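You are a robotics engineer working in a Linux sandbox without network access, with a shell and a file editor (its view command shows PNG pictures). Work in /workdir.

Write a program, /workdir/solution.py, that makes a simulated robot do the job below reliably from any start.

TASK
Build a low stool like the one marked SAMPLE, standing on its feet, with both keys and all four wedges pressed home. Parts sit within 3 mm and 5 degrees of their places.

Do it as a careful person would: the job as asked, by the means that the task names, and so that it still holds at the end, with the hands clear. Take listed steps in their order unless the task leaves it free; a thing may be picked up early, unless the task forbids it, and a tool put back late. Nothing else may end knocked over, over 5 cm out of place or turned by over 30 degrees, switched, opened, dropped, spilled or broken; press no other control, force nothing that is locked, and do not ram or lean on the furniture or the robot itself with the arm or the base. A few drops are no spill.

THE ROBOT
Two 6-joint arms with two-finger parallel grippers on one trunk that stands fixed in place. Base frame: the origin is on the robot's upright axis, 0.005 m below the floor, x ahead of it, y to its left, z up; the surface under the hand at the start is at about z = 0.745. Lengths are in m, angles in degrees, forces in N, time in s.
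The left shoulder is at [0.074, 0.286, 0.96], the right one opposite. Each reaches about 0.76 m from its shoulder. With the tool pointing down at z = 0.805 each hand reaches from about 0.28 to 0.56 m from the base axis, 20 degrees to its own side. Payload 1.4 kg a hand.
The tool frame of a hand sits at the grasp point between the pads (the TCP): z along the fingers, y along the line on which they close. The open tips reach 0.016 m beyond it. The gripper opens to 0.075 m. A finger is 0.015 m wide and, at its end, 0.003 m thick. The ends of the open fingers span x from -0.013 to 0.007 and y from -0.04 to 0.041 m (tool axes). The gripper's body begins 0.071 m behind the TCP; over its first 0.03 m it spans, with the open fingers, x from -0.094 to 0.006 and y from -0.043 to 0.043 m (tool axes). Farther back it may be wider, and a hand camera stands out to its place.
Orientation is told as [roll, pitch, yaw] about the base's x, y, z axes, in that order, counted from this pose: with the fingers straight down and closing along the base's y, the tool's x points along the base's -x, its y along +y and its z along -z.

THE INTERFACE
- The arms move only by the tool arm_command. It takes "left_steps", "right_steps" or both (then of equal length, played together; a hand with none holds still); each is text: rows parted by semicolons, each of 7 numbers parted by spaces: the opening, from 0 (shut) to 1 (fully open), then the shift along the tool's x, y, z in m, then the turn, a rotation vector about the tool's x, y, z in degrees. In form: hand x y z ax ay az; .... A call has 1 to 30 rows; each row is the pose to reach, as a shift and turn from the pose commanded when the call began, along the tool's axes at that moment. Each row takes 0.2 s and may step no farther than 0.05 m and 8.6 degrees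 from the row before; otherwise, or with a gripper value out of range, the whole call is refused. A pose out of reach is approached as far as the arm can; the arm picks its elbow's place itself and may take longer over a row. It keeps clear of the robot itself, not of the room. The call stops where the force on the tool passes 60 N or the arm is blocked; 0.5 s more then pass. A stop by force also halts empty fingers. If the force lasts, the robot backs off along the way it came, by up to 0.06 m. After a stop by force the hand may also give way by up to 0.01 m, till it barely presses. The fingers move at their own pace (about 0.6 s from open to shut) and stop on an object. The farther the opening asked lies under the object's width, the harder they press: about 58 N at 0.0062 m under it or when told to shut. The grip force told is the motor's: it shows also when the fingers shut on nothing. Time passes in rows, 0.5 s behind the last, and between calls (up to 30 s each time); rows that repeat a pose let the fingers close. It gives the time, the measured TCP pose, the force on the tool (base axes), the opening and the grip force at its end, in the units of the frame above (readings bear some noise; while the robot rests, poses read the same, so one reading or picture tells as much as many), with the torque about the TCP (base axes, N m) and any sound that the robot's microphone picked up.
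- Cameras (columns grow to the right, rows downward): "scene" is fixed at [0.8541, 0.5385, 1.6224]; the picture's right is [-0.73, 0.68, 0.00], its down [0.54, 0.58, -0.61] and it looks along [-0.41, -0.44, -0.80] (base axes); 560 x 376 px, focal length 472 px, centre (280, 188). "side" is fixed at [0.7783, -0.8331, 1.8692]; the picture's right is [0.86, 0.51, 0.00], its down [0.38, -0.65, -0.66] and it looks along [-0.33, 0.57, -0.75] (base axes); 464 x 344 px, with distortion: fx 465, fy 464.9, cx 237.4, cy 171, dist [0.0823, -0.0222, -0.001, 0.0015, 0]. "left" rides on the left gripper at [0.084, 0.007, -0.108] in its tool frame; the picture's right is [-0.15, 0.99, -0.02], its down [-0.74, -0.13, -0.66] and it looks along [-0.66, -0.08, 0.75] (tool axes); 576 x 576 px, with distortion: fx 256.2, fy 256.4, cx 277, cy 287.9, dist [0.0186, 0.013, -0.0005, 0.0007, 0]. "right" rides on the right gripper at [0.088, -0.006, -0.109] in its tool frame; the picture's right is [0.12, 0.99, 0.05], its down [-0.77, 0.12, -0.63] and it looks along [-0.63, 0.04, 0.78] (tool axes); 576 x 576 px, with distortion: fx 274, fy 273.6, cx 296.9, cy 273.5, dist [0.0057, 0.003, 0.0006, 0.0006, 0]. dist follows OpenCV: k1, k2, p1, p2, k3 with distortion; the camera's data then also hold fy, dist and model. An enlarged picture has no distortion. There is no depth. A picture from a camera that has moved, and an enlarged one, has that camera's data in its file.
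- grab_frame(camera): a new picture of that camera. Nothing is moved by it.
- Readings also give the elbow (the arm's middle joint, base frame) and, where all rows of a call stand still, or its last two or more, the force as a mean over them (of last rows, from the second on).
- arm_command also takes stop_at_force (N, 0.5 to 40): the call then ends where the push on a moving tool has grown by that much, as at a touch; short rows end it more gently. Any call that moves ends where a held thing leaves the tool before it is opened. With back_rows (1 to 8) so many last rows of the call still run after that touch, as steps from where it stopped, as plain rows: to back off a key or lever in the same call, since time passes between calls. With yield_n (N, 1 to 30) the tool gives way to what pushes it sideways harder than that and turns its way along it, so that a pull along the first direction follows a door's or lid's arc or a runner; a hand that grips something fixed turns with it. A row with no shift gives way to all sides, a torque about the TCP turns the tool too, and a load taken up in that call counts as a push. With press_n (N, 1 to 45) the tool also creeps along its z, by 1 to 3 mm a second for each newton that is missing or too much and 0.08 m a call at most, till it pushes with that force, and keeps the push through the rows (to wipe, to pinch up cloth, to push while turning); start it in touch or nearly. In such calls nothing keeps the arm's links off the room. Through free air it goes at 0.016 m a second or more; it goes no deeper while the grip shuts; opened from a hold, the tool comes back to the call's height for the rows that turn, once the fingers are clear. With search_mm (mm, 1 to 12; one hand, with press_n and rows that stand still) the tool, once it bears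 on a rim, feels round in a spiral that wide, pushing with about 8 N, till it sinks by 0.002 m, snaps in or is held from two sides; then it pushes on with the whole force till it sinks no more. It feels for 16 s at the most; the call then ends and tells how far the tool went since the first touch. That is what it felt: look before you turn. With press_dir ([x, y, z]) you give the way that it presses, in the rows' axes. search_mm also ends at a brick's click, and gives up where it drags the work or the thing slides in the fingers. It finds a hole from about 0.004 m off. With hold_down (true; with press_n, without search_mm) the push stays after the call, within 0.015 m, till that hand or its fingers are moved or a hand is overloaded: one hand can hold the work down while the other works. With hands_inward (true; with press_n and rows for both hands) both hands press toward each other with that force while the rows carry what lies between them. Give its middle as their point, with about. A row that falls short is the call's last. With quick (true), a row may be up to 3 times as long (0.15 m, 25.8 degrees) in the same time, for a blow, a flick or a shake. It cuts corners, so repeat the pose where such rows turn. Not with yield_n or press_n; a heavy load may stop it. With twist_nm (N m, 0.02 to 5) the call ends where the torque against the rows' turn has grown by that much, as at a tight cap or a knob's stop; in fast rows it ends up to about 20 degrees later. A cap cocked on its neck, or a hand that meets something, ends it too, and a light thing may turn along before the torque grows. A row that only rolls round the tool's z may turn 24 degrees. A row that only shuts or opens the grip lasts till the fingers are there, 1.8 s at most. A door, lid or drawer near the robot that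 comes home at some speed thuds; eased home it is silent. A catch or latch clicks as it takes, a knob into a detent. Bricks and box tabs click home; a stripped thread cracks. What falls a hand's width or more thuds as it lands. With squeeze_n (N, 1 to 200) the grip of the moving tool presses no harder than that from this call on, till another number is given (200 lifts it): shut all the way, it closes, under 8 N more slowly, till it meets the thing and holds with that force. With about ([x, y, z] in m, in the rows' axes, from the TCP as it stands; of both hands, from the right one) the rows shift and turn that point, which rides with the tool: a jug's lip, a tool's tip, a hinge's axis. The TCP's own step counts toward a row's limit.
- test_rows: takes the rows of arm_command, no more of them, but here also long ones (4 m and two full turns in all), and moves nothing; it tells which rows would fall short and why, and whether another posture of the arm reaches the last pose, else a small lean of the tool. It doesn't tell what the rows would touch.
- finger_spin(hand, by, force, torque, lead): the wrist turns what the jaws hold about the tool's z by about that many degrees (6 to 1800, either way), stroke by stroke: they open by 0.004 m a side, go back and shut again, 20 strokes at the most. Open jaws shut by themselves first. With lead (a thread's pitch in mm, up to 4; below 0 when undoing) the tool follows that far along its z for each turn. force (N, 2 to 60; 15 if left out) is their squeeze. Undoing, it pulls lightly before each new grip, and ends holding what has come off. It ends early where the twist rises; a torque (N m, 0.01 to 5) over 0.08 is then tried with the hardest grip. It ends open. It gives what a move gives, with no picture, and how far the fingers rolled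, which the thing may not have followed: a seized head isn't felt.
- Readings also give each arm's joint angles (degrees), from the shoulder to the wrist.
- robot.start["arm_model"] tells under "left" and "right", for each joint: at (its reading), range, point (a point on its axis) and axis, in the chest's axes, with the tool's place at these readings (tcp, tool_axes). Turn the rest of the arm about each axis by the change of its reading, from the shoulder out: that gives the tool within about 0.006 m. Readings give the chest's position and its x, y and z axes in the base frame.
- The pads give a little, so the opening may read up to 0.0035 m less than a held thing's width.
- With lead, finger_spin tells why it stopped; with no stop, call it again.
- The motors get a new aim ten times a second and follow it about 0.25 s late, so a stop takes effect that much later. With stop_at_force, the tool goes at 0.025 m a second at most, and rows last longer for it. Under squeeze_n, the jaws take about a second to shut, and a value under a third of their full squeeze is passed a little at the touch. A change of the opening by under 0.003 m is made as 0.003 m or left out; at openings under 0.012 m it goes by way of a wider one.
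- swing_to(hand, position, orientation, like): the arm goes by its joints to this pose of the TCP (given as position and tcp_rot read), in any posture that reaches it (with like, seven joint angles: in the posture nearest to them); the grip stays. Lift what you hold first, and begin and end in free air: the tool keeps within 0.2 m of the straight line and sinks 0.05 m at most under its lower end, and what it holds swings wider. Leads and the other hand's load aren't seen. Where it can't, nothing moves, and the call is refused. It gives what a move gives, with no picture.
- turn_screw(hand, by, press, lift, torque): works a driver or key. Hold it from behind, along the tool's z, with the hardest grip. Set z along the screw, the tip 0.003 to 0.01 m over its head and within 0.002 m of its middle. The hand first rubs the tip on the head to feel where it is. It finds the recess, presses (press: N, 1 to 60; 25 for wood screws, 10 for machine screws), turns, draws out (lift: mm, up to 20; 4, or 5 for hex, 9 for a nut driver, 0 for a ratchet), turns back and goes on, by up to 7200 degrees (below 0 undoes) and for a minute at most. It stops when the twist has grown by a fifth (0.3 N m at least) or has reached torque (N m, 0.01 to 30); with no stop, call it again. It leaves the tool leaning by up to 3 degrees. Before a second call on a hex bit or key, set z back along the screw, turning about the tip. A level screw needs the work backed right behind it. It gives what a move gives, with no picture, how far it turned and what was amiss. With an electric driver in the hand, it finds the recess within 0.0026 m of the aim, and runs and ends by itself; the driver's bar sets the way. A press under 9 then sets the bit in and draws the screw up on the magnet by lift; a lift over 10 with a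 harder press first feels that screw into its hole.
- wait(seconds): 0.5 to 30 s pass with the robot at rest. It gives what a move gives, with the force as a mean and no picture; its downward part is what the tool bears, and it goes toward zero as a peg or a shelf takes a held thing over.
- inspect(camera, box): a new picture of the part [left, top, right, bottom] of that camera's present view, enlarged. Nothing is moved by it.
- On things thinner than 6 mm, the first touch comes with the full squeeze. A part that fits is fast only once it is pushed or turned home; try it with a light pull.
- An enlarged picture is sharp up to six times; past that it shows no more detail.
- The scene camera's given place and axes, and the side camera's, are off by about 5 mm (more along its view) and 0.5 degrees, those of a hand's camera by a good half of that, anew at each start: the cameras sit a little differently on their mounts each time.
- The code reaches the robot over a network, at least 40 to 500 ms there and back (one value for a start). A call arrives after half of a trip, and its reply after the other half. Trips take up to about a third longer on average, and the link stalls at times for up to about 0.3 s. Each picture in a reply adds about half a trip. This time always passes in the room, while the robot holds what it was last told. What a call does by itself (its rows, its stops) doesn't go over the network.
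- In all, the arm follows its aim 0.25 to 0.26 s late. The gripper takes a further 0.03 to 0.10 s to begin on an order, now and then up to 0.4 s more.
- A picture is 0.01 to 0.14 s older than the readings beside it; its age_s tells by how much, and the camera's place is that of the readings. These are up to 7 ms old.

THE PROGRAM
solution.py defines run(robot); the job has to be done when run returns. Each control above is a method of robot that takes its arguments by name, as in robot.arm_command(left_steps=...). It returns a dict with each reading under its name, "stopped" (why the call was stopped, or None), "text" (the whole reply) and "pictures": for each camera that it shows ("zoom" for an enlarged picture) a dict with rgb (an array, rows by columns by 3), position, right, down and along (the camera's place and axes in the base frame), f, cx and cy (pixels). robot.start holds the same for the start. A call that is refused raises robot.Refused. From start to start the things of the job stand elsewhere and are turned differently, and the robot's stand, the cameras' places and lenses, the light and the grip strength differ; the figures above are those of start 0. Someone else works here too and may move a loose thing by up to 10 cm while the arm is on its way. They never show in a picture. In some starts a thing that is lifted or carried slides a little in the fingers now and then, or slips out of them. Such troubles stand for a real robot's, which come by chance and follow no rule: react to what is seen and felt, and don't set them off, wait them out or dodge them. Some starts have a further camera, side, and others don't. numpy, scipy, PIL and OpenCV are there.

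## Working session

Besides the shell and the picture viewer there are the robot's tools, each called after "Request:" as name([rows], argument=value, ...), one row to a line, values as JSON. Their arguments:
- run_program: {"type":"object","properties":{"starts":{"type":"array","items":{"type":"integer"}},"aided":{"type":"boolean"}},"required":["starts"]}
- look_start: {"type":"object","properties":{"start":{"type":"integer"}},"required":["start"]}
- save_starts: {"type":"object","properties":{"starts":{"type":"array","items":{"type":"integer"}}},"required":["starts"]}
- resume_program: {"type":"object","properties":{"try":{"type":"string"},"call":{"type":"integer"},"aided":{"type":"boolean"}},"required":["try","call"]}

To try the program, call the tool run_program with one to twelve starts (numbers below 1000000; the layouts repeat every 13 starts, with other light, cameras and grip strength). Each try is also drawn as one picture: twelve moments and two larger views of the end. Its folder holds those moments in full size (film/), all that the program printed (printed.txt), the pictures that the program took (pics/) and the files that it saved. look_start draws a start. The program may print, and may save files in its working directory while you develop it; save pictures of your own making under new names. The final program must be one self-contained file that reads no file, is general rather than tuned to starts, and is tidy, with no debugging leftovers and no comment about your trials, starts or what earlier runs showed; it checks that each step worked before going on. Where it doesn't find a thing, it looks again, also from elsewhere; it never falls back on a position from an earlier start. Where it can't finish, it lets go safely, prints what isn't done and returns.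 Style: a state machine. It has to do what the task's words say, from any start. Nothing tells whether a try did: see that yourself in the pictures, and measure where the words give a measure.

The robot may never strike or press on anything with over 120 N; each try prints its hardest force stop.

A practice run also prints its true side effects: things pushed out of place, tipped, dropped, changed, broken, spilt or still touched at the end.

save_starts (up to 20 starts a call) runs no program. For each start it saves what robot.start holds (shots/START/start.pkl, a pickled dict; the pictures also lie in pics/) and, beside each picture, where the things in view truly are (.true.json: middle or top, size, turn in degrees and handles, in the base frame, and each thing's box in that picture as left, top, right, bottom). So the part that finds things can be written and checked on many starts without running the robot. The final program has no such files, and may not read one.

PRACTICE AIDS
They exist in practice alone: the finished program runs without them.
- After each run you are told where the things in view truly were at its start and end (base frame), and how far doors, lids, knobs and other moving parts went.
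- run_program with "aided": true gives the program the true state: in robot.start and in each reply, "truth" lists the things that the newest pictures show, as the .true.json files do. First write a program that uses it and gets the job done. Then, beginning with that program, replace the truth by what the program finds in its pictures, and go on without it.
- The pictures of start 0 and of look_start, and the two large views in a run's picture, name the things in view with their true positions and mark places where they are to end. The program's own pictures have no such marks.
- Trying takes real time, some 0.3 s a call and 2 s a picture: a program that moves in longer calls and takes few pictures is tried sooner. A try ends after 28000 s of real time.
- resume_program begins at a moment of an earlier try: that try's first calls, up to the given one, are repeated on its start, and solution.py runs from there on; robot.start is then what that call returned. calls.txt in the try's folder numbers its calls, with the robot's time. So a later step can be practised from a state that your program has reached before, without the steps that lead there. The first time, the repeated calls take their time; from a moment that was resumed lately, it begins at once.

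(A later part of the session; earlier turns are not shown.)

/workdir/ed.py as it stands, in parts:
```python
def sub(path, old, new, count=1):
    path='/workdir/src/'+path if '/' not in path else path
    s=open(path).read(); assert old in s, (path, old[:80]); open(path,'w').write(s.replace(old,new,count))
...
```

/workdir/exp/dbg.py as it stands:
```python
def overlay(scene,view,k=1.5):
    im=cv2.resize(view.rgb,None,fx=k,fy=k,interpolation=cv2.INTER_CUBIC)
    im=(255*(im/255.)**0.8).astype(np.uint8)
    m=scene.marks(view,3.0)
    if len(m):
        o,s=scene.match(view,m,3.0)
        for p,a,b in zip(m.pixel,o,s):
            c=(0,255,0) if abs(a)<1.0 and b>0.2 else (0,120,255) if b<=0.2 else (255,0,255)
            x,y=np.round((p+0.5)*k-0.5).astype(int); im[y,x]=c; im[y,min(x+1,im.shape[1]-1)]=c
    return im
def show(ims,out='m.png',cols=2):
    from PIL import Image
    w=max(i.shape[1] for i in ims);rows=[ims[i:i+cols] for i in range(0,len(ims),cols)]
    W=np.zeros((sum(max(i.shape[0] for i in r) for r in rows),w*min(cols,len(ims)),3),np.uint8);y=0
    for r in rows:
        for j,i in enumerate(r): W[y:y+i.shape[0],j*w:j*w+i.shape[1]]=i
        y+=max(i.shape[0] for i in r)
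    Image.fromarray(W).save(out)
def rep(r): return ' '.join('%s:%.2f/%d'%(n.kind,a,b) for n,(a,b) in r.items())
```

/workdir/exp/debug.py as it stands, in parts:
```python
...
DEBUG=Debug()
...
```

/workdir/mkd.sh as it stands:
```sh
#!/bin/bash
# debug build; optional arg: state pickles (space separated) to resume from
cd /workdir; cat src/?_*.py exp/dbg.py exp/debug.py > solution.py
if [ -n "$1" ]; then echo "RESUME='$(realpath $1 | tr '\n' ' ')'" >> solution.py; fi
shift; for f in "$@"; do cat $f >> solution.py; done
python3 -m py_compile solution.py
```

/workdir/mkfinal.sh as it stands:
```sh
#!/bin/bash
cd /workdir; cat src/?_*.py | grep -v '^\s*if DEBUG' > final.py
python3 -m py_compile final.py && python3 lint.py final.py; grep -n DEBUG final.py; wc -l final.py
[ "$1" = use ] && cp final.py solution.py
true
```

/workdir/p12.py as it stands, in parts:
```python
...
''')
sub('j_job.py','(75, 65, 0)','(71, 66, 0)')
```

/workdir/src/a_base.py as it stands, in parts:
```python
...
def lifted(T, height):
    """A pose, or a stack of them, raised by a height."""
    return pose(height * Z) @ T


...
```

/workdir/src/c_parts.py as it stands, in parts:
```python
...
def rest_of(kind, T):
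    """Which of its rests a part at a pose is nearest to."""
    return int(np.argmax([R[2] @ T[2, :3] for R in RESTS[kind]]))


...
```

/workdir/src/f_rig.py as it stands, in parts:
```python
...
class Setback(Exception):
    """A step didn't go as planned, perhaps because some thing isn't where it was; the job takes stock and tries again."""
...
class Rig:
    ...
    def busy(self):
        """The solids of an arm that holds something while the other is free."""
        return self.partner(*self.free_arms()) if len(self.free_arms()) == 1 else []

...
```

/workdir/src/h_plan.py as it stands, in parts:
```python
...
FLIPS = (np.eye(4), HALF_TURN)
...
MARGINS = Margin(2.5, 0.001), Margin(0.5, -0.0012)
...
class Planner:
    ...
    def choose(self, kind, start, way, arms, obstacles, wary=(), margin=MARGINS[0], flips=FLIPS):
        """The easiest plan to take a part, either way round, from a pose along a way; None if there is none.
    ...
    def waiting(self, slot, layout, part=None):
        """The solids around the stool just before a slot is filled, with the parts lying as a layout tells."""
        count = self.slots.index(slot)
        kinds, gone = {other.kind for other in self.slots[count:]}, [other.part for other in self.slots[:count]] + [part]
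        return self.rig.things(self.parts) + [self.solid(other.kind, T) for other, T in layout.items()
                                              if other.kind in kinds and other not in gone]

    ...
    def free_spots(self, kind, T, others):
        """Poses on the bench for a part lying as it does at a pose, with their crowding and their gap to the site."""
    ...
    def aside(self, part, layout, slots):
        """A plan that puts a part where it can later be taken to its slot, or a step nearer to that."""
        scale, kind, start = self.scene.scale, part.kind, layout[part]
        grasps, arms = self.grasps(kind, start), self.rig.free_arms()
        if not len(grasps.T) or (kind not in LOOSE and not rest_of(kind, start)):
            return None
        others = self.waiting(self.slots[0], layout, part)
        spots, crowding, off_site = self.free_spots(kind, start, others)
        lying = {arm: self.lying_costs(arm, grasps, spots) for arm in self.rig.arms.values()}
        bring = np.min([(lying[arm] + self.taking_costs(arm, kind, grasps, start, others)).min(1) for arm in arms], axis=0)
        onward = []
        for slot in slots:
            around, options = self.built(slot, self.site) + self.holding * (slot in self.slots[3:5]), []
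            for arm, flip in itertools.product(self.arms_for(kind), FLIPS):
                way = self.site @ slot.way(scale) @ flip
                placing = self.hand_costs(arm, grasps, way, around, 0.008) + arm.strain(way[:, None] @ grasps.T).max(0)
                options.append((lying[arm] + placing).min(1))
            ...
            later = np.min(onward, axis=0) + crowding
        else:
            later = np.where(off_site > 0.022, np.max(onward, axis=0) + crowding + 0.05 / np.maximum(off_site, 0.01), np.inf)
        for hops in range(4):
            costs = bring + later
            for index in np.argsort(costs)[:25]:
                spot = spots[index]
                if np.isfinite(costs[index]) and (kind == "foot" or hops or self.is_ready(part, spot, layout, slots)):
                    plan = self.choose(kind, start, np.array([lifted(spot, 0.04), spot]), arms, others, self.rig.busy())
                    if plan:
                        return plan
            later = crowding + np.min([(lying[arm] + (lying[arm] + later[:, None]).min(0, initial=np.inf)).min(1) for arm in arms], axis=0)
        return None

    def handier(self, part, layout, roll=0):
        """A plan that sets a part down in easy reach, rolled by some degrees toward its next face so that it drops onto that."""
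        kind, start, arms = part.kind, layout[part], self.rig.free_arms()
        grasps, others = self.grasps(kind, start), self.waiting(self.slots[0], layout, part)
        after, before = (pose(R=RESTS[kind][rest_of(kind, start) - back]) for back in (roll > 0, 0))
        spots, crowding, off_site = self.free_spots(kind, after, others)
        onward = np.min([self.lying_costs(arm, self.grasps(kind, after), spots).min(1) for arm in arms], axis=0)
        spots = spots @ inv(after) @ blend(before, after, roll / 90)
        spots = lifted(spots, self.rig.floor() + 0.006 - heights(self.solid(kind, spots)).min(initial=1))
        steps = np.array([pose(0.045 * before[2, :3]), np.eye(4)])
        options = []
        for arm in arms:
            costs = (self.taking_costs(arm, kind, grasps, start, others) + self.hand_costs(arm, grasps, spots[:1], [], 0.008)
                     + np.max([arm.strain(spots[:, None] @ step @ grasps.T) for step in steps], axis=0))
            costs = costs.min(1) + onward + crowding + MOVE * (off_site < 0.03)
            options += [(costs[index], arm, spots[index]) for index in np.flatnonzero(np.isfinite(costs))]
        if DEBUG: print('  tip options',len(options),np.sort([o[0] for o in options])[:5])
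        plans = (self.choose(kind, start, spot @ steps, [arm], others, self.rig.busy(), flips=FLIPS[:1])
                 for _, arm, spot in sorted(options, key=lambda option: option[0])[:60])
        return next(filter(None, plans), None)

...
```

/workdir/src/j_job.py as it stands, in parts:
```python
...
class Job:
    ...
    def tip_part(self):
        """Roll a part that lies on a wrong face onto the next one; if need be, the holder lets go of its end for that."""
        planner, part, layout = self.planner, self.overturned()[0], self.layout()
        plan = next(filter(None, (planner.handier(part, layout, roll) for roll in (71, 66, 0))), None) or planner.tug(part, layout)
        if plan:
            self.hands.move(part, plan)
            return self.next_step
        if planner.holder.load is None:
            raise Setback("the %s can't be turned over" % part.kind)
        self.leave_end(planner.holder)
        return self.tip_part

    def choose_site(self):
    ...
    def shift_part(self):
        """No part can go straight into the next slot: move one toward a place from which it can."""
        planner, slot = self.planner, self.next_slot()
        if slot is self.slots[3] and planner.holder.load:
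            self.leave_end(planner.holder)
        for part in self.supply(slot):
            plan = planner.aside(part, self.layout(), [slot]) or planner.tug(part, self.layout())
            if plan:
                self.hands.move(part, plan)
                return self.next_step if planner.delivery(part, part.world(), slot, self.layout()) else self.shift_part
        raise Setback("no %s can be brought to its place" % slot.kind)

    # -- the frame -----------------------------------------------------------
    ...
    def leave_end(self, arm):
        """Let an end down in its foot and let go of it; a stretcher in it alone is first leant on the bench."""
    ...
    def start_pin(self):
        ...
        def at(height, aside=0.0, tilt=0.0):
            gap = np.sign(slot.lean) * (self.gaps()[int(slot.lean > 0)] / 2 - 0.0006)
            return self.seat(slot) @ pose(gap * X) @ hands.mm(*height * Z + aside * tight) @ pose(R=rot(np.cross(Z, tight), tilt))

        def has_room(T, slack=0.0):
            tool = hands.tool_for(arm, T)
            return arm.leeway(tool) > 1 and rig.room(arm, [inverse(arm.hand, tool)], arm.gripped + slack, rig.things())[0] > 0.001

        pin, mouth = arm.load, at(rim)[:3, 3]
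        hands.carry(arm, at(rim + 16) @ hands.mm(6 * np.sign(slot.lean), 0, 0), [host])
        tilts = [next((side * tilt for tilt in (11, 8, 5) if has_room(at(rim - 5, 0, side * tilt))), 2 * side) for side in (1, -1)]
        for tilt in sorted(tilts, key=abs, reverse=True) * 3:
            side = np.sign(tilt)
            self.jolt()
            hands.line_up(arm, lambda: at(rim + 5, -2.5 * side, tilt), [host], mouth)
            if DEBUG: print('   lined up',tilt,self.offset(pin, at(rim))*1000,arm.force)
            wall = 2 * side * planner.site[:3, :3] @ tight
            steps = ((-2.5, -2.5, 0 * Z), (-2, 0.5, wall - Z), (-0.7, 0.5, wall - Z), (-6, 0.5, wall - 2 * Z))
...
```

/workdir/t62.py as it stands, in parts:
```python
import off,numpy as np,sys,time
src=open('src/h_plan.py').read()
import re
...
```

```bash
cd /workdir && cp -r src src_v6 && cat > e12.py <<'EOF'
from ed import *
sub("h_plan.py", """                    plan = self.choose(kind, start, np.array([lifted(spot, 0.04), spot]), arms, others, self.rig.busy())
""", """                    plan = self.choose(kind, start, np.array([lifted(spot, 0.04), spot]), arms, others, self.rig.busy(), margin)
""")
sub("h_plan.py", """        others = self.waiting(self.slots[0], layout, part)
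        spots, crowding, off_site = self.free_spots(kind, start, others)
""", """        others, margin = self.waiting(self.slots[0], layout, part), MARGINS[rest_of(kind, start) > 0]
        spots, crowding, off_site = self.free_spots(kind, start, others)
""")
sub("h_plan.py", """self.choose(kind, start, spot @ steps, [arm], others, self.rig.busy(), flips=FLIPS[:1])""",
 """self.choose(kind, start, spot @ steps, [arm], others, self.rig.busy(), MARGINS[1], FLIPS[:1])""")
EOF
python3 e12.py; cat t60.py; cat src/c_parts.py
```

```text
import off,numpy as np,sys,time
for p in sys.argv[1:]:
    g=off.env('runs/%s/state_%s.pkl'%tuple(p.split('/'))); globals().update({k:v for k,v in g.items() if not k.startswith('__')})
    job=g['job']; rig=job.rig; pl=job.planner
    print('==',p,[a.hand for a in rig.free_arms()],'builder',pl.builder.hand,'site',pl.site[:2,3]*1000,round(yaw_of(pl.site)))
    for part in job.overturned():
        t=time.time(); plan=pl.handier(part,job.layout(),75) or pl.handier(part,job.layout(),65) or pl.handier(part,job.layout()); print(part.kind,part.world()[:3,3]*1000,rest_of(part.kind,part.world()),'%.1fs'%(time.time()-t))
        if plan:
            DEBUG.plan(part,plan); T=plan.way[-1]@plan.grasp; print('  tool',T[:3,3]*1000,'z',T[:3,2]*100,'q',inverse(plan.arm.hand,T),'room',rig.room(plan.arm,[inverse(plan.arm.hand,T)],plan.width,[])*1000,[ (heights(b)[0]-rig.floor()).round(4)*1000 for b,_ in plan.arm.bodies([inverse(plan.arm.hand,T)],plan.width)])
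    if not job.overturned():
        sl=job.next_slot()
        for part in job.supply(sl):
            print(part.kind,part.world()[:3,3]*1000,rest_of(part.kind,part.world()),'axis',part.world()[:3,2]*100)
            for m in MARGINS:
                plan=pl.choose(sl.kind,part.world(),job.way(sl),pl.arms_for(sl.kind),rig.things([part]),rig.busy(),m); print('direct',plan is not None)
            plan=pl.aside(part,job.layout(),[sl]); print('aside',plan is not None)
            if plan: DEBUG.plan(part,plan)


# ----------------------------------------------------------------------------
# The stool's parts, the racks and the robot, in millimetres at scale 1.
# In the stool's frame x runs along the stretcher, y across and z up from the bench.
# ----------------------------------------------------------------------------


def make_part_shapes():
    def prong(side):
        levels = ((10, 0.4, 15, 114), (10, 2.4, 15, 127.2), (8, 2.83, 13, 130))
        return loft(*[(-x, x, 34 + side * inner, 34 + side * outer, z) for x, inner, outer, z in levels])

    toe = np.vstack([box(-21, 21, 35.4, 66, 0, 24), box(-21, 21, 82, 82, 0, 12)[:4], [(21, 82, 0), (21, 82, 12)]])
    nose = np.vstack([box(119, 137, -12, 12, 7, 37), [(141, y, z) for y in (-9.2, 9.2) for z in (9.8, 34.2)]])
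    stub = loft((-8, 8, -33, 33, -18), (-10, 10, -35, 35, -15), (-10, 10, -35, 35, 0))
    pieces = {
        "foot": mirrored([np.unique(toe, axis=0)], Y) + mirrored([box(10.4, 21, -35.4, 35.4, 0, 24)], X)
        + [box(-10.4, 10.4, -35.4, 35.4, 0, 5)],
        "end": mirrored([box(-10, 10, 12.4, 63, 0, 110), box(-10, 10, 19, 49, 110, 114), prong(1), prong(-1)], Y)
        + [box(-10, 10, -12.4, 12.4, 0, 38.6), box(-10, 10, -12.4, 12.4, 69.4, 110), stub],
        "stretcher": [box(-85, 85, -12, 12, 0, 44)]
        + mirrored([box(85, 103, -12, 12, 7, 37), nose] + mirrored([box(103, 119, 5.4, 12, 7, 37)], Y), X),
        "board": [box(-84.6, 84.6, -28, 28, 0, 18)]
        + mirrored([box(105.4, 140, -28, 28, 0, 18)] + mirrored([box(84.6, 105.4, 15.4, 28, 0, 18)], Y), X),
        "key": [loft((-4.75, 4.75, -5, 5, 0), (-8.75, 8.75, -5, 5, 64))],
        "wedge": [loft((-9.5, 9.5, -0.65, 0.65, 0), (-9.5, 9.5, -3.63, 3.63, 36))],
        "end rack": [box(-65, 65, -52, 52, 0, 22)],
        "key rack": [box(-95, 95, -47.5, 47.5, 0, 22)],
        "racked ends": mirrored([box(30, 50, -63, 63, 0, 140)], X),
    }
    trestle = [np.vstack(mirrored([toe], Y)) + (95, 0, 0), box(85, 105, -63, 63, 24, 134), box(105, 141, -12, 12, 63, 93),
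               loft((105, 114.5, -5, 5, 57), (105, 122.5, -5, 5, 121))]
    seat = [box(-140, 140, 6, 62, 134, 152)] + mirrored([box(85, 105, 19, 49, 152, 154), box(85.5, 104.5, 31, 37, 154, 172)], X)
    pieces["sample"] = mirrored(trestle, X) + mirrored(seat, Y) + [box(-85, 85, -12, 12, 56, 100)]
    return {kind: Shape(solid) for kind, solid in pieces.items()}


SHAPES = make_part_shapes()
PINS = ("key", "wedge")  # the parts of dark wood
# The ways in which a part may rest: upright first, then each a quarter turn farther from it.
RESTS = {"foot": [np.eye(3), rot(Y, 90), rot(Y, 180)], "board": [np.eye(3), rot(X, 90)], "stretcher": [np.eye(3), rot(X, 90)],
         "end": [np.eye(3), rot(Y, 90), rot(X, 90) @ rot(Y, 90)],
         "key": [np.eye(3), rot(X, 90), rot(Y, 86.4)], "wedge": [np.eye(3), rot(X, 85.3)]}


def rest_of(kind, T):
    """Which of its rests a part at a pose is nearest to."""
    return int(np.argmax([R[2] @ T[2, :3] for R in RESTS[kind]]))


def is_overturned(kind, T):
    """Whether a part lies on a face from which no hand can bring it upright in one go."""
    return kind not in PINS and rest_of(kind, T) > (kind == "end")


def resting(kind, T):
    """The turn of the rest that a part at a pose is nearest to, either way round."""
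    return max((R @ rot(Z, yaw) for R in RESTS[kind] for yaw in (0, 180)), key=lambda R: R[2] @ T[2, :3])


def settled(kind, scale, T):
    """The pose on the plane z = 0 into which a part drops about its lowest corner."""
    corners, rest = SHAPES[kind].corners * scale, resting(kind, T)
    R, pivot = rot(Z, yaw_of(T[:3, :3] @ rest.T)) @ rest, corners[(corners @ T[2, :3]).argmin()]
    return pose((*(apply(T, pivot) - R @ pivot)[:2], -(corners @ R[2]).min()), R)


def lying_pose(shape, scale, rest):
    """The pose of a shape that rests in some way on the plane z = 0, its middle over the origin."""
    corners = shape.corners @ rest.T * scale
    low, high = corners.min(0), corners.max(0)
    return pose(-np.r_[(low + high)[:2] / 2, low[2]], rest)


def half_turn(kind, scale, axis):
    """Half a turn of a part about its middle."""
    middle = SHAPES[kind].middle * scale
    return pose(middle, rot(axis, 180)) @ pose(-middle)


def plainest(kind, scale, T):
    """Of the poses in which a part looks the same, the one nearest to a listed rest."""
    twins = [T] + [T @ half_turn(kind, scale, axis) for axis in ((X, Y, Z) if kind in ("board", "stretcher") else (Z,))]
    return max(twins, key=lambda twin: max(R[2] @ twin[2, :3] for R in RESTS[kind]))


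def drum(x, radius, z0, z1):
    ring = np.radians(np.arange(22.5, 360, 45))
    return np.array([(x + radius * math.cos(a), radius * math.sin(a), z) for a in ring for z in (z0, z1)])


def finger_shape(side):
    """One finger in tool axes, with its pad at y = 0."""
    levels = [(-4, 0, 2.2, 16), (-25, 0, 6.5, -9), (-44, 0.7, 14, -27), (-64, 1.3, 19.5, -40),
              (-95, 2, 25, -52), (-95, 2, 25, -70)]
    rings = [(back, 7, side * inner, side * outer, z) for back, inner, outer, z in levels]
    return Shape([loft(a, b) for a, b in zip(rings, rings[1:])], 0.005, creases=False)


def palm_shape(mount):
    """The gripper's body with its camera on a stalk, in tool axes."""
    lens = apply(pose(mount[:3, 3] * 1000, mount[:3, :3]), box(-11, 11, -11, 11, -21, 4))
    _, y, z = lens.mean(0)
    stalk = box(-16, lens[:, 0].mean() - 8, min(y, 0) - 5, max(y, 0) + 5, z - 7, z + 3)
    return Shape([box(-95, 7, -43, 43, -88, -61), box(-94, -70, -18, 18, -107, -88), drum(-44, 32, -198, -88),
                  lens, stalk], 0.01, creases=False)


def link_shapes():
    """Upper arm, forearm and wrist, each in the frame of the joint that drives it."""
    return [Shape(pieces, 0.02, creases=False) for pieces in (
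        [box(-40, 40, -45, 45, -40, 300)],
        [box(-92, 36, -42, 42, -38, 70), box(-92, -28, -36, 36, 70, 278)],
        [box(-34, 34, -36, 36, -32, 45), box(-98, -30, -32, 32, 20, 110)])]


def trunk_shape():
    return Shape([box(-110, 160, -450, 450, 815, 900), box(-80, 80, -80, 80, 0, 815), box(-90, 20, -50, 50, 900, 1500)]
                 + mirrored([box(10, 110, 250, 350, 900, 1000)], Y), 0.03, creases=False)
```

```bash
cd /workdir && cat src/f_rig.py
```

```text
# ----------------------------------------------------------------------------
# The robot as a whole: looking, and moving without touching what it shouldn't
# ----------------------------------------------------------------------------


TOUCH = 10.0  # an upward force beyond what the joints' friction makes up
MOST_LEAD = 15.0  # degrees by which a command may lead a joint before the wrist gives out


class Setback(Exception):
    """A step didn't go as planned, perhaps because some thing isn't where it was; the job takes stock and tries again."""

    def __init__(self, text, thing=None):
        super().__init__(text)
        self.thing = thing


class NoWay(Setback):
    """An arm can't get to a pose without touching something, and hasn't moved."""


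def straight(arm, A, B, step):
    """Joint angles along the straight way from one tool pose to another, or None if it leaves the reach."""
    count = int(max(distance(A, B), angle_between(A, B) * 0.004) / step) + 1
    poses = np.array([blend(A, B, t) for t in np.arange(1, count + 1) / count])
    return inverse(arm.hand, poses) if arm.leeway(poses).min() > -3 else None


def between(start, goal, step=0.015):
    """Evenly spaced joint angles from start to goal."""
    span = np.abs(goal - start) @ np.radians([0.55, 0.5, 0.4, 0.3, 0.25, 0.15])
    return np.linspace(start, goal, int(span / step) + 2)[1:]


def displaced(arm, q, shift):
    """Joint angles that shift the tool, leaning it outward if its reach calls for that."""
    frames = joint_frames(arm.hand, q)
    axis = np.cross(unit((frames[-1, :3, 3] - frames[0, :3, 3]) * (1, 1, 0)), Z)
    for tilt in (0, 15, 30, 45):
        moved = pose(frames[-1, :3, 3] + shift, rot(axis, tilt) @ frames[-1, :3, :3])
        if arm.leeway(moved) > 2:
            return inverse(arm.hand, moved)
    return q


class Rig:
    def __init__(self, robot):
        self.robot = robot
        self.scene = Scene(0.96, 0.03)
        self.bench = self.scene.add(Node("bench", None, pose((0, 0, 0.74))), (0.001, 0.001, 10), 0.001)
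        self.arms = {hand: Arm(robot, self.scene, hand) for hand in HANDS}
        self.cameras = {hand: arm.camera for hand, arm in self.arms.items()}
        for name, data in robot.start["pictures"].items():
            if name not in HANDS:
                self.cameras[name] = self.scene.add(Node(name, None, camera_pose(data)), (5, 5, 8), 0.5)
        self.fixed_cameras = [name for name in self.cameras if name not in HANDS]
        self.trunk = Solid(trunk_shape(), 1.0, np.eye(4))
        self.random = np.random.default_rng(1)
        self.heard = ""

    def free_arms(self):
        return [arm for arm in self.arms.values() if arm.load is None]

    # -- looking -------------------------------------------------------------

    def picture(self, name, point=None, span=0.1):
        """A view from a camera; with a point, enlarged to show a span around it."""
        if point is None:
            data = self.robot.grab_frame(camera=name)["pictures"][name]
        else:
            lens = self.robot.start["pictures"][name]
            size = np.array(lens["rgb"].shape[1::-1])
            x, y, depth = apply(inv(self.cameras[name].world()), point)
            depth = max(depth, 0.03)
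            half = size / 2 * np.clip(span * lens["f"] / depth / size.min(), 1 / 6, 0.95)
            middle = np.clip((lens["cx"] + lens["f"] * x / depth, lens["cy"] + lens["f"] * y / depth), half, size - half)
            corners = [int(v) for v in (*(middle - half), *(middle + half))]
            data = self.robot.inspect(camera=name, box=corners)["pictures"]["zoom"]
        if name in self.arms:
            self.arms[name].sense_picture(data)
        return View(data, self.cameras[name])

    def sees(self, name, point, span):
        """Whether a camera has a view of what lies round a point, with no arm in the way."""
        view = View(self.robot.start["pictures"][name], self.cameras[name])
        around = point + span / 5 * np.vstack([np.eye(3), -np.eye(3)])
        local = apply(inv(view.camera.world()), around)
        pixels = view.project(local)
        return np.sum(view.inside(pixels, 5) & (local[:, 2] > 0.03) & (self.scene.cast(view, pixels)[0] > local[:, 2] - span / 2)) >= 2

    def vantages(self, point, span, count):
        """Free hands with poses above all things, from which they see round a point in directions far apart."""
        things, around = self.things(), point + span / 5 * np.vstack([np.eye(3), -np.eye(3)[:2], np.zeros(3)])
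        options = []
        for arm in self.free_arms():
            draws = self.random.uniform((-0.3, -0.3, -180, -20), (0.3, 0.3, 180, 70), (1500, 4))
            tools = np.array([tool_pose((*point[:2] + (x, y), self.floor() + 0.22), yaw, tilt) for x, y, yaw, tilt in draws])
            for T in tools[arm.leeway(tools) > 8]:
                camera = T @ arm.camera.T
                sight = point - camera[:3, 3]
                if unit(sight) @ camera[:3, 2] > 0.8 and self.room(arm, [inverse(arm.hand, T)], FULL_OPENING, things)[0] > 0.015:
                    own = [Solid(shape, size, poses[0]) for (shape, size, poses), _ in arm.hand_bodies(T[None], FULL_OPENING)]
                    depths = np.min([shape.cast(apply(inv(U), camera[:3, 3]) / size, (around - camera[:3, 3]) @ U[:3, :3] / size)[0]
                                     for shape, size, U in things + own], axis=0)
                    options.append((np.mean(depths > 0.95) - np.linalg.norm(sight), arm, T, unit(sight)))
        chosen = []
        while options and len(chosen) < count:
            chosen.append(max(options, key=lambda option: option[0] + min([np.linalg.norm(option[3] - other[3]) for other in chosen] + [0.8])))
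        return [(arm, T) for _, arm, T, _ in chosen]

    def fit(self, views, suspects=(), loosen=None):
        """Fit the scene to some views; a suspect is taken to have moved only if that clearly suits them better."""
        scene = self.scene
        before, prior = scene.snapshot(), scene.cov.copy()
        held = {arm.load: arm.load.T for arm in self.arms.values() if arm.load in suspects}

        def shoved(node):
            scene.restore(before)
            scene.cov = prior.copy()
            loosen(node)

        def slid_down(node):
            scene.reset(node, node.parent, held[node], (1, 0.4, 1), (0.3, 1.2, 0.3), node.parent.T)
            scene.loosen(node, (0, 0, 4), 0, WORLD)
            return scene.seek(views, node)

        def swivelled(node):
            loosen(node)
            return scene.seek(views, node)

        report = scene.fit(views)
        for node, suppose in [*itertools.product(suspects, [shoved]), *itertools.product(held, [slid_down, swivelled])]:
            share, weight = report.get(node, (1, 0))
            if share < 0.93:
                after, cov = scene.snapshot(), scene.cov.copy()
                step = suppose(node)
                wider = scene.cov.copy()
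                other = scene.fit(views, step)
                if DEBUG: DEBUG.moved(self,node,report,other,after,suppose.__name__)
                if other.get(node, (0, 0))[0] > share + 0.04 + 1.5 / weight:
                    report, prior = other, wider
                else:
                    scene.restore(after)
                    scene.cov = cov
        for arm in self.arms.values():
            arm.locate(arm.q)
        return report

    # -- room ----------------------------------------------------------------

    def floor(self):
        return self.bench.T[2, 3]

    def things(self, without=()):
        """The solids of all things that no hand carries, but for some."""
        away = set(without) | {arm.tool for arm in self.arms.values()}
        return [self.scene.solid(node) for node in self.scene.nodes
                if node.shape is not None and node.stuff != "robot" and away.isdisjoint(node.chain())]

    def carried(self, arm):
        """The solids that ride with a hand, in its tool's axes."""
        return [self.scene.solid(node, inv(arm.tool.T) @ node.world()) for node in self.scene.nodes
                if node.tracked and arm.tool in node.chain()]

    def partner(self, arm):
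        """The solids of the other arm and of what it carries."""
        other = self.arms["left" if arm.hand == "right" else "right"]
        loads = [Solid(shape, size, other.tool.T @ T) for shape, size, T in self.carried(other)]
        return other.solids(other.joints(), other.width) + loads

    def busy(self):
        """The solids of an arm that holds something while the other is free."""
        return self.partner(*self.free_arms()) if len(self.free_arms()) == 1 else []

    def room(self, arm, path, opening, obstacles, carried=(), limit=0.02):
        """The gap between an arm and the obstacles, the bench and the trunk at each of some joint angles."""
        result = np.full(len(path), limit)
        for body, extra in arm.bodies(path, opening, carried):
            others = obstacles if body.shape is arm.links[0].shape else obstacles + [self.trunk]
            gaps = np.minimum(clearances(body, others, limit + extra), heights(body) - self.floor())
            result = np.minimum(result, gaps - extra)
        return result

    def route(self, arm, goal):
        """Joint angles that lead an arm freely to a goal, or None."""
        hand, start = arm.hand, arm.joints()
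        obstacles, carried = self.things() + self.partner(arm), self.carried(arm)
        opening = arm.gripped if arm.load else max(arm.width, arm.grip * FULL_OPENING)
        ends = [forward(hand, q) for q in (start, goal)]
        at_ends = self.room(arm, [start, goal], opening, obstacles, carried, 0.03)
        if at_ends[1] < -0.003:
            return None

        def is_free(a, b, margin):
            path = between(a, b)
            for part in (path[2::5], path):
                tools = [forward(hand, q) for q in part]
                need = np.min([[gap - 0.002 + 0.15 * distance(T, end) for T in tools] for gap, end in zip(at_ends, ends)], axis=0)
                if len(part) and np.any(self.room(arm, part, opening, obstacles, carried, margin) < np.minimum(need, margin) - 1e-6):
                    return False
            return True

        for margin in (0.025, 0.012):
            for level in min(T[2, 3] for T in ends) + np.array([0, 0.04, 0.08, 0.12, 0.17, 0.22, 0.28]):
                stops = [displaced(arm, q, (level - T[2, 3]) * Z) for q, T in zip((start, goal), ends) if level > T[2, 3]]
                legs = sorted(itertools.pairwise([start, *stops, goal]), key=lambda leg: -np.abs(leg[1] - leg[0]).sum())
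                if all(is_free(a, b, margin) for a, b in legs):
                    return stops + [goal]
            shifts = self.random.normal((0, 0, 0.07), (0.06, 0.06, 0.05), (24, 3))
            exits = [[far for far in (displaced(arm, q, shift) for shift in shifts) if is_free(q, far, margin)] or [q]
                     for q in (start, goal)]
            for attempt in range(50):
                first, last = (self.random.choice(options) for options in exits)
                middle = (first + last) / 2 + (attempt > 20) * self.random.normal((0, -20, 5, 0, 0, 0), (15, 15, 20, 20, 10, 30))
                if leeway(middle) > 8 and is_free(first, middle, margin) and is_free(middle, last, margin):
                    return [first, middle, last, goal]
        return None

    # -- moving --------------------------------------------------------------

    def sense(self, reply):
        self.heard += str(reply.get("heard", ""))
        for arm in self.arms.values():
            arm.sense(reply)

    def play(self, plans, hold=0, **options):
        """Send each arm's rows, then hold the last ones; a stop on the way is a setback."""
        count = max(map(len, plans.values())) + hold
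        for first in range(0, count, 30):
            span = range(first, min(first + 30, count))
            parts = {arm: [rows[min(i, len(rows) - 1)] for i in span] for arm, rows in plans.items()}
            reply = self.robot.arm_command(**{arm.hand + "_steps": arm.text(rows) for arm, rows in parts.items()}, **options)
            self.sense(reply)
            for arm, rows in parts.items():
                arm.aim, arm.lean = (arm.q, 0 * arm.lean) if reply["stopped"] else rows[-1]
            if reply["stopped"]:
                raise Setback(reply["stopped"])

    def travel(self, arm, T):
        """Take a tool through free air to a pose."""
        goal, arm.way_out = inverse(arm.hand, T), None
        stops = self.route(arm, goal) if arm.leeway(T) > -1 else None
        if stops is None:
            raise NoWay("no free way for the %s arm" % arm.hand)
        self.play({arm: arm.rows([q for stop in stops for q in (stop, stop)])}, 2)
        arm.trim(0.8)

    def line(self, arm, poses, step, leads=()):
        """Rows that take a tool straight through some poses."""
        legs = [straight(arm, A, B, step) for A, B in zip([arm.tool.T, *poses], poses)]
        if any(leg is None for leg in legs):
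            raise Setback("a pose is beyond the %s arm's reach" % arm.hand)
        leads = itertools.pairwise([arm.lead, *(leads or np.zeros((len(legs), 6)))])
        return arm.rows(np.vstack(legs), np.vstack([np.linspace(*pair, len(leg) + 1)[1:] for pair, leg in zip(leads, legs)]))

    def glide(self, arm, *poses, step=0.012, leads=()):
        self.play({arm: self.line(arm, poses, step, leads)}, 2)

    def glide_both(self, goals, step):
        """Move both tools straight to their poses, each with a lead, arriving together."""
        plans = {arm: self.line(arm, [T], step, [lead]) for arm, (T, lead) in goals.items()}
        count = max(map(len, plans.values()))
        self.play({arm: [rows[i * len(rows) // count] for i in range(count)] for arm, rows in plans.items()}, 2)

    def settle(self, arm, T, tolerance, points=None, tries=4):
        """In free air, repeat a move till the tool, or what it brings to some points, is within a tolerance."""
        points = np.atleast_2d(T[:3, 3] if points is None else points)
        for attempt in range(tries):
            if arm.force[2] > TOUCH:
                raise Setback("the %s hand bears on something" % arm.hand)
            arm.trim(1 / (attempt + 1.6))
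            miss = np.linalg.norm(apply(arm.tool.T @ inv(T), points) - points, axis=1).max()
            if miss < tolerance and angle_between(arm.tool.T, T) < 0.8:
                return
            self.glide(arm, T)

    def sink(self, arm, point, level, limit, way=-Z):
        """Bear down step by step, to a height of the tool or up to a force; return the height asked for and the force."""
        start, idle = arm.tool.T, arm.force[2]
        asked, force, rise = start[2, 3], 0.0, 0.0
        for _ in range(40):
            left = arm.tool.T[2, 3] + force / FLEX - level
            if force > limit or left < 0.0005:
                break
            asked -= np.clip(0.3 * left, 0.001, 0.004)
            T, lead = arm.bearing(lifted(start, asked - start[2, 3]), (force + 0.7 * max(rise, 0)) * way, point)
            self.glide(arm, T, step=0.002, leads=[lead])
            rise = max(arm.force[2] - idle, 0.0) - force
            force += rise
            if DEBUG: print('      sink left %.1f force %s'%(1000*(arm.tool.T[2, 3]+force/FLEX-level),arm.force),'side',(arm.tool.T-start)[:2,3]*1000)
        return asked, force

    def press(self, arm, point, forces=(15, 25, 33, 40, 46, 52)):
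        """Push straight down with one force after the other till something has snapped home; tell whether it has."""
        start = arm.tool.T
        for force in forces:
            lead = arm.yielding(-force * Z, point)
            if "snap" in self.heard or arm.force[2] > max(forces) or np.abs(lead).max() > MOST_LEAD:
                break
            self.glide(arm, lifted(start, arm.tool.T[2, 3] - start[2, 3]), step=0.002, leads=[lead])
            if DEBUG: print('      press %d force %s'%(force,arm.force),'moved',(arm.tool.T-start)[:3,3]*1000,'lead',lead)
        return "snap" in self.heard

    def relax(self, *arms):
        """Take the load off some tools without moving them."""
        for rebound in (0.35, 0.0):
            self.play({arm: [(aim, 0 * arm.lean) for aim in np.linspace(arm.aim, arm.q + rebound * (arm.q - arm.aim), 5)[1:]]
                       for arm in arms}, 2)
        for arm in arms:
            arm.lead = np.zeros(6)

    def set_grip(self, arm, opening, hold=3):
        arm.grip = min(1.0, opening / FULL_OPENING)
        self.play({arm: [(arm.aim, arm.lean)]}, hold)
```

```bash
cd /workdir && cat > e13.py <<'EOF'
from ed import *
sub("j_job.py", """        raise Setback("no %s can be brought to its place" % slot.kind)
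""", """        if planner.holder.load is None:
            raise Setback("no %s can be brought to its place" % slot.kind)
        self.leave_end(planner.holder)
        return self.shift_part
""")
EOF
python3 e13.py; ./mkd.sh; python3 lint.py; ls runs/056_start8/*.pkl; export OMP_NUM_THREADS=1; cat off.py; cat t61.py | head -30
```

```text
unused var fit {'cams'}
runs/056_start8/state_214.pkl
runs/056_start8/state_219.pkl
runs/056_start8/state_237.pkl
runs/056_start8/state_246.pkl
runs/056_start8/state_248.pkl
runs/056_start8/state_253.pkl
runs/056_start8/state_261.pkl
runs/056_start8/state_263.pkl
runs/056_start8/state_271.pkl
runs/056_start8/state_280.pkl
runs/056_start8/state_282.pkl
runs/056_start8/state_290.pkl
runs/056_start8/state_298.pkl
runs/056_start8/state_300.pkl
runs/056_start8/state_308.pkl
runs/056_start8/state_315.pkl
runs/056_start8/state_317.pkl
runs/056_start8/state_325.pkl
runs/056_start8/state_333.pkl
"""offline helper: load the debug build and a state pickle"""
import os
os.environ['OMP_NUM_THREADS']=os.environ['OPENBLAS_NUM_THREADS']='1'
import sys,runpy,types
def env(path=None):
    src=''.join(open(f).read() for f in sorted(__import__('glob').glob('/workdir/src/?_*.py'))+['/workdir/exp/dbg.py','/workdir/exp/debug.py'])
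    g={'__name__':'<run_path>'}; exec(compile(src,'solution.py','exec'),g); g['print']=print
    if path:
        class R: start={}; Refused=Exception
        spy=g['Spy'](R()); g['job'],g['state']=g['load'](path,spy)
    return g
import off,numpy as np,sys,time
g=off.env('runs/056_start8/state_263.pkl'); globals().update({k:v for k,v in g.items() if not k.startswith('__')})
job=g['job']; rig=job.rig; pl=job.planner; sl=job.next_slot(); part=job.supply(sl)[0]; start=part.world()
gr=pl.grasps('end',start); arm=pl.builder
others=pl.waiting(job.slots[0],job.layout(),part)
tk=pl.taking_costs(arm,'end',gr,start,others)
hc=pl.hand_costs(arm,gr,start[None],[pl.solid('end',start)],0.012)
for i,T in enumerate(gr.T):
    W=start@T; out=[]
    for flip in FLIPS:
        way=job.way(sl)@flip
        out+=[pl.hand_costs(arm,gr,way,pl.built(sl,pl.site)+pl.holding,0.008)[i],arm.leeway(way@T).min()]
    print(i,apply(T,PAD)*1000,'pick tilt %.0f'%math.degrees(math.asin(-W[2,0])),'place %.0f'%(180-tilt_of(T)),'hand %.1f take %.1f'%(hc[i],tk[i]),np.array(out))
```

```bash
cd /workdir && python3 t60.py 056_start8/263 047_start37/175 046_start3/215 2>&1 | tail -30; grep -n "cams" src/*.py exp/debug.py exp/dbg.py
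```

```text
== 056_start8/263 ['right'] builder right site [440. -30.] -90
end [ 583.2 -152.1  744.9] 1 axis [39.8 91.7  0. ]
direct False
direct False
aside False
== 047_start37/175 ['right'] builder right site [ 395. -165.] -100
  tip options 0 []
  tip options 283 [2.2 2.4 2.5 2.5 2.6]
stretcher [ 408.8 -629.8  757.6] 1 1.3s
 PLAN stretcher right at [ 0.   4.8 21.3] close z tilt 0 to [ 558.3 -204.4  756.8] 77
  tool [ 553.6 -204.9  782.3] z [ 88.4 -19.9 -42.3] q [ 14.2  49.5 130.2 -62.1 114.2 102.1] room [8.4] [np.float64(48.9), np.float64(8.4), np.float64(23.2), np.float64(157.70000000000002), np.float64(107.80000000000001), np.float64(90.0)]
== 046_start3/215 ['left', 'right'] builder right site [350.  -0.] -90
  tip options 0 []
  tip options 545 [3.5 3.7 3.7 3.8 3.8]
stretcher [ 426.5 -165.2  747.6] 1 3.2s
 PLAN stretcher right at [-23.8   4.8  21. ] close z tilt 0 to [526.5 121.4 746.8] 119
  tool [536.4  95.  771.8] z [ 64.5  64.6 -40.8] q [ 32.6  65.1  93.1 -43.7  78.7  91.8] room [4.9] [np.float64(47.800000000000004), np.float64(4.8999999999999995), np.float64(11.299999999999999), np.float64(170.9), np.float64(87.2), np.float64(80.0)]
exp/debug.py:84:    sc=self.scene; v0=sc.values.copy(); P=sc.cov.copy(); cams={n:self.cameras[n].world() for n in HANDS}
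```

```bash
cd /workdir && rm -rf src_v6 && cp -r src src_v6 && ./mkfinal.sh use && df -h . | tail -1 && du -sh runs
```

```text
unused var start_pin {'pin'}
3142 final.py
/dev/vda        252G   16G   66G  20% /
15G	runs
```

```bash
cd /workdir && cat > e14.py <<'EOF'
from ed import *
sub("j_job.py", "        pin, mouth = arm.load, at(rim)[:3, 3]\n", "        mouth = at(rim)[:3, 3]\n        if DEBUG: pin = arm.load\n")
EOF
python3 e14.py && ./mkfinal.sh use && cp src/j_job.py src_v6/
```

```text
3142 final.py
```

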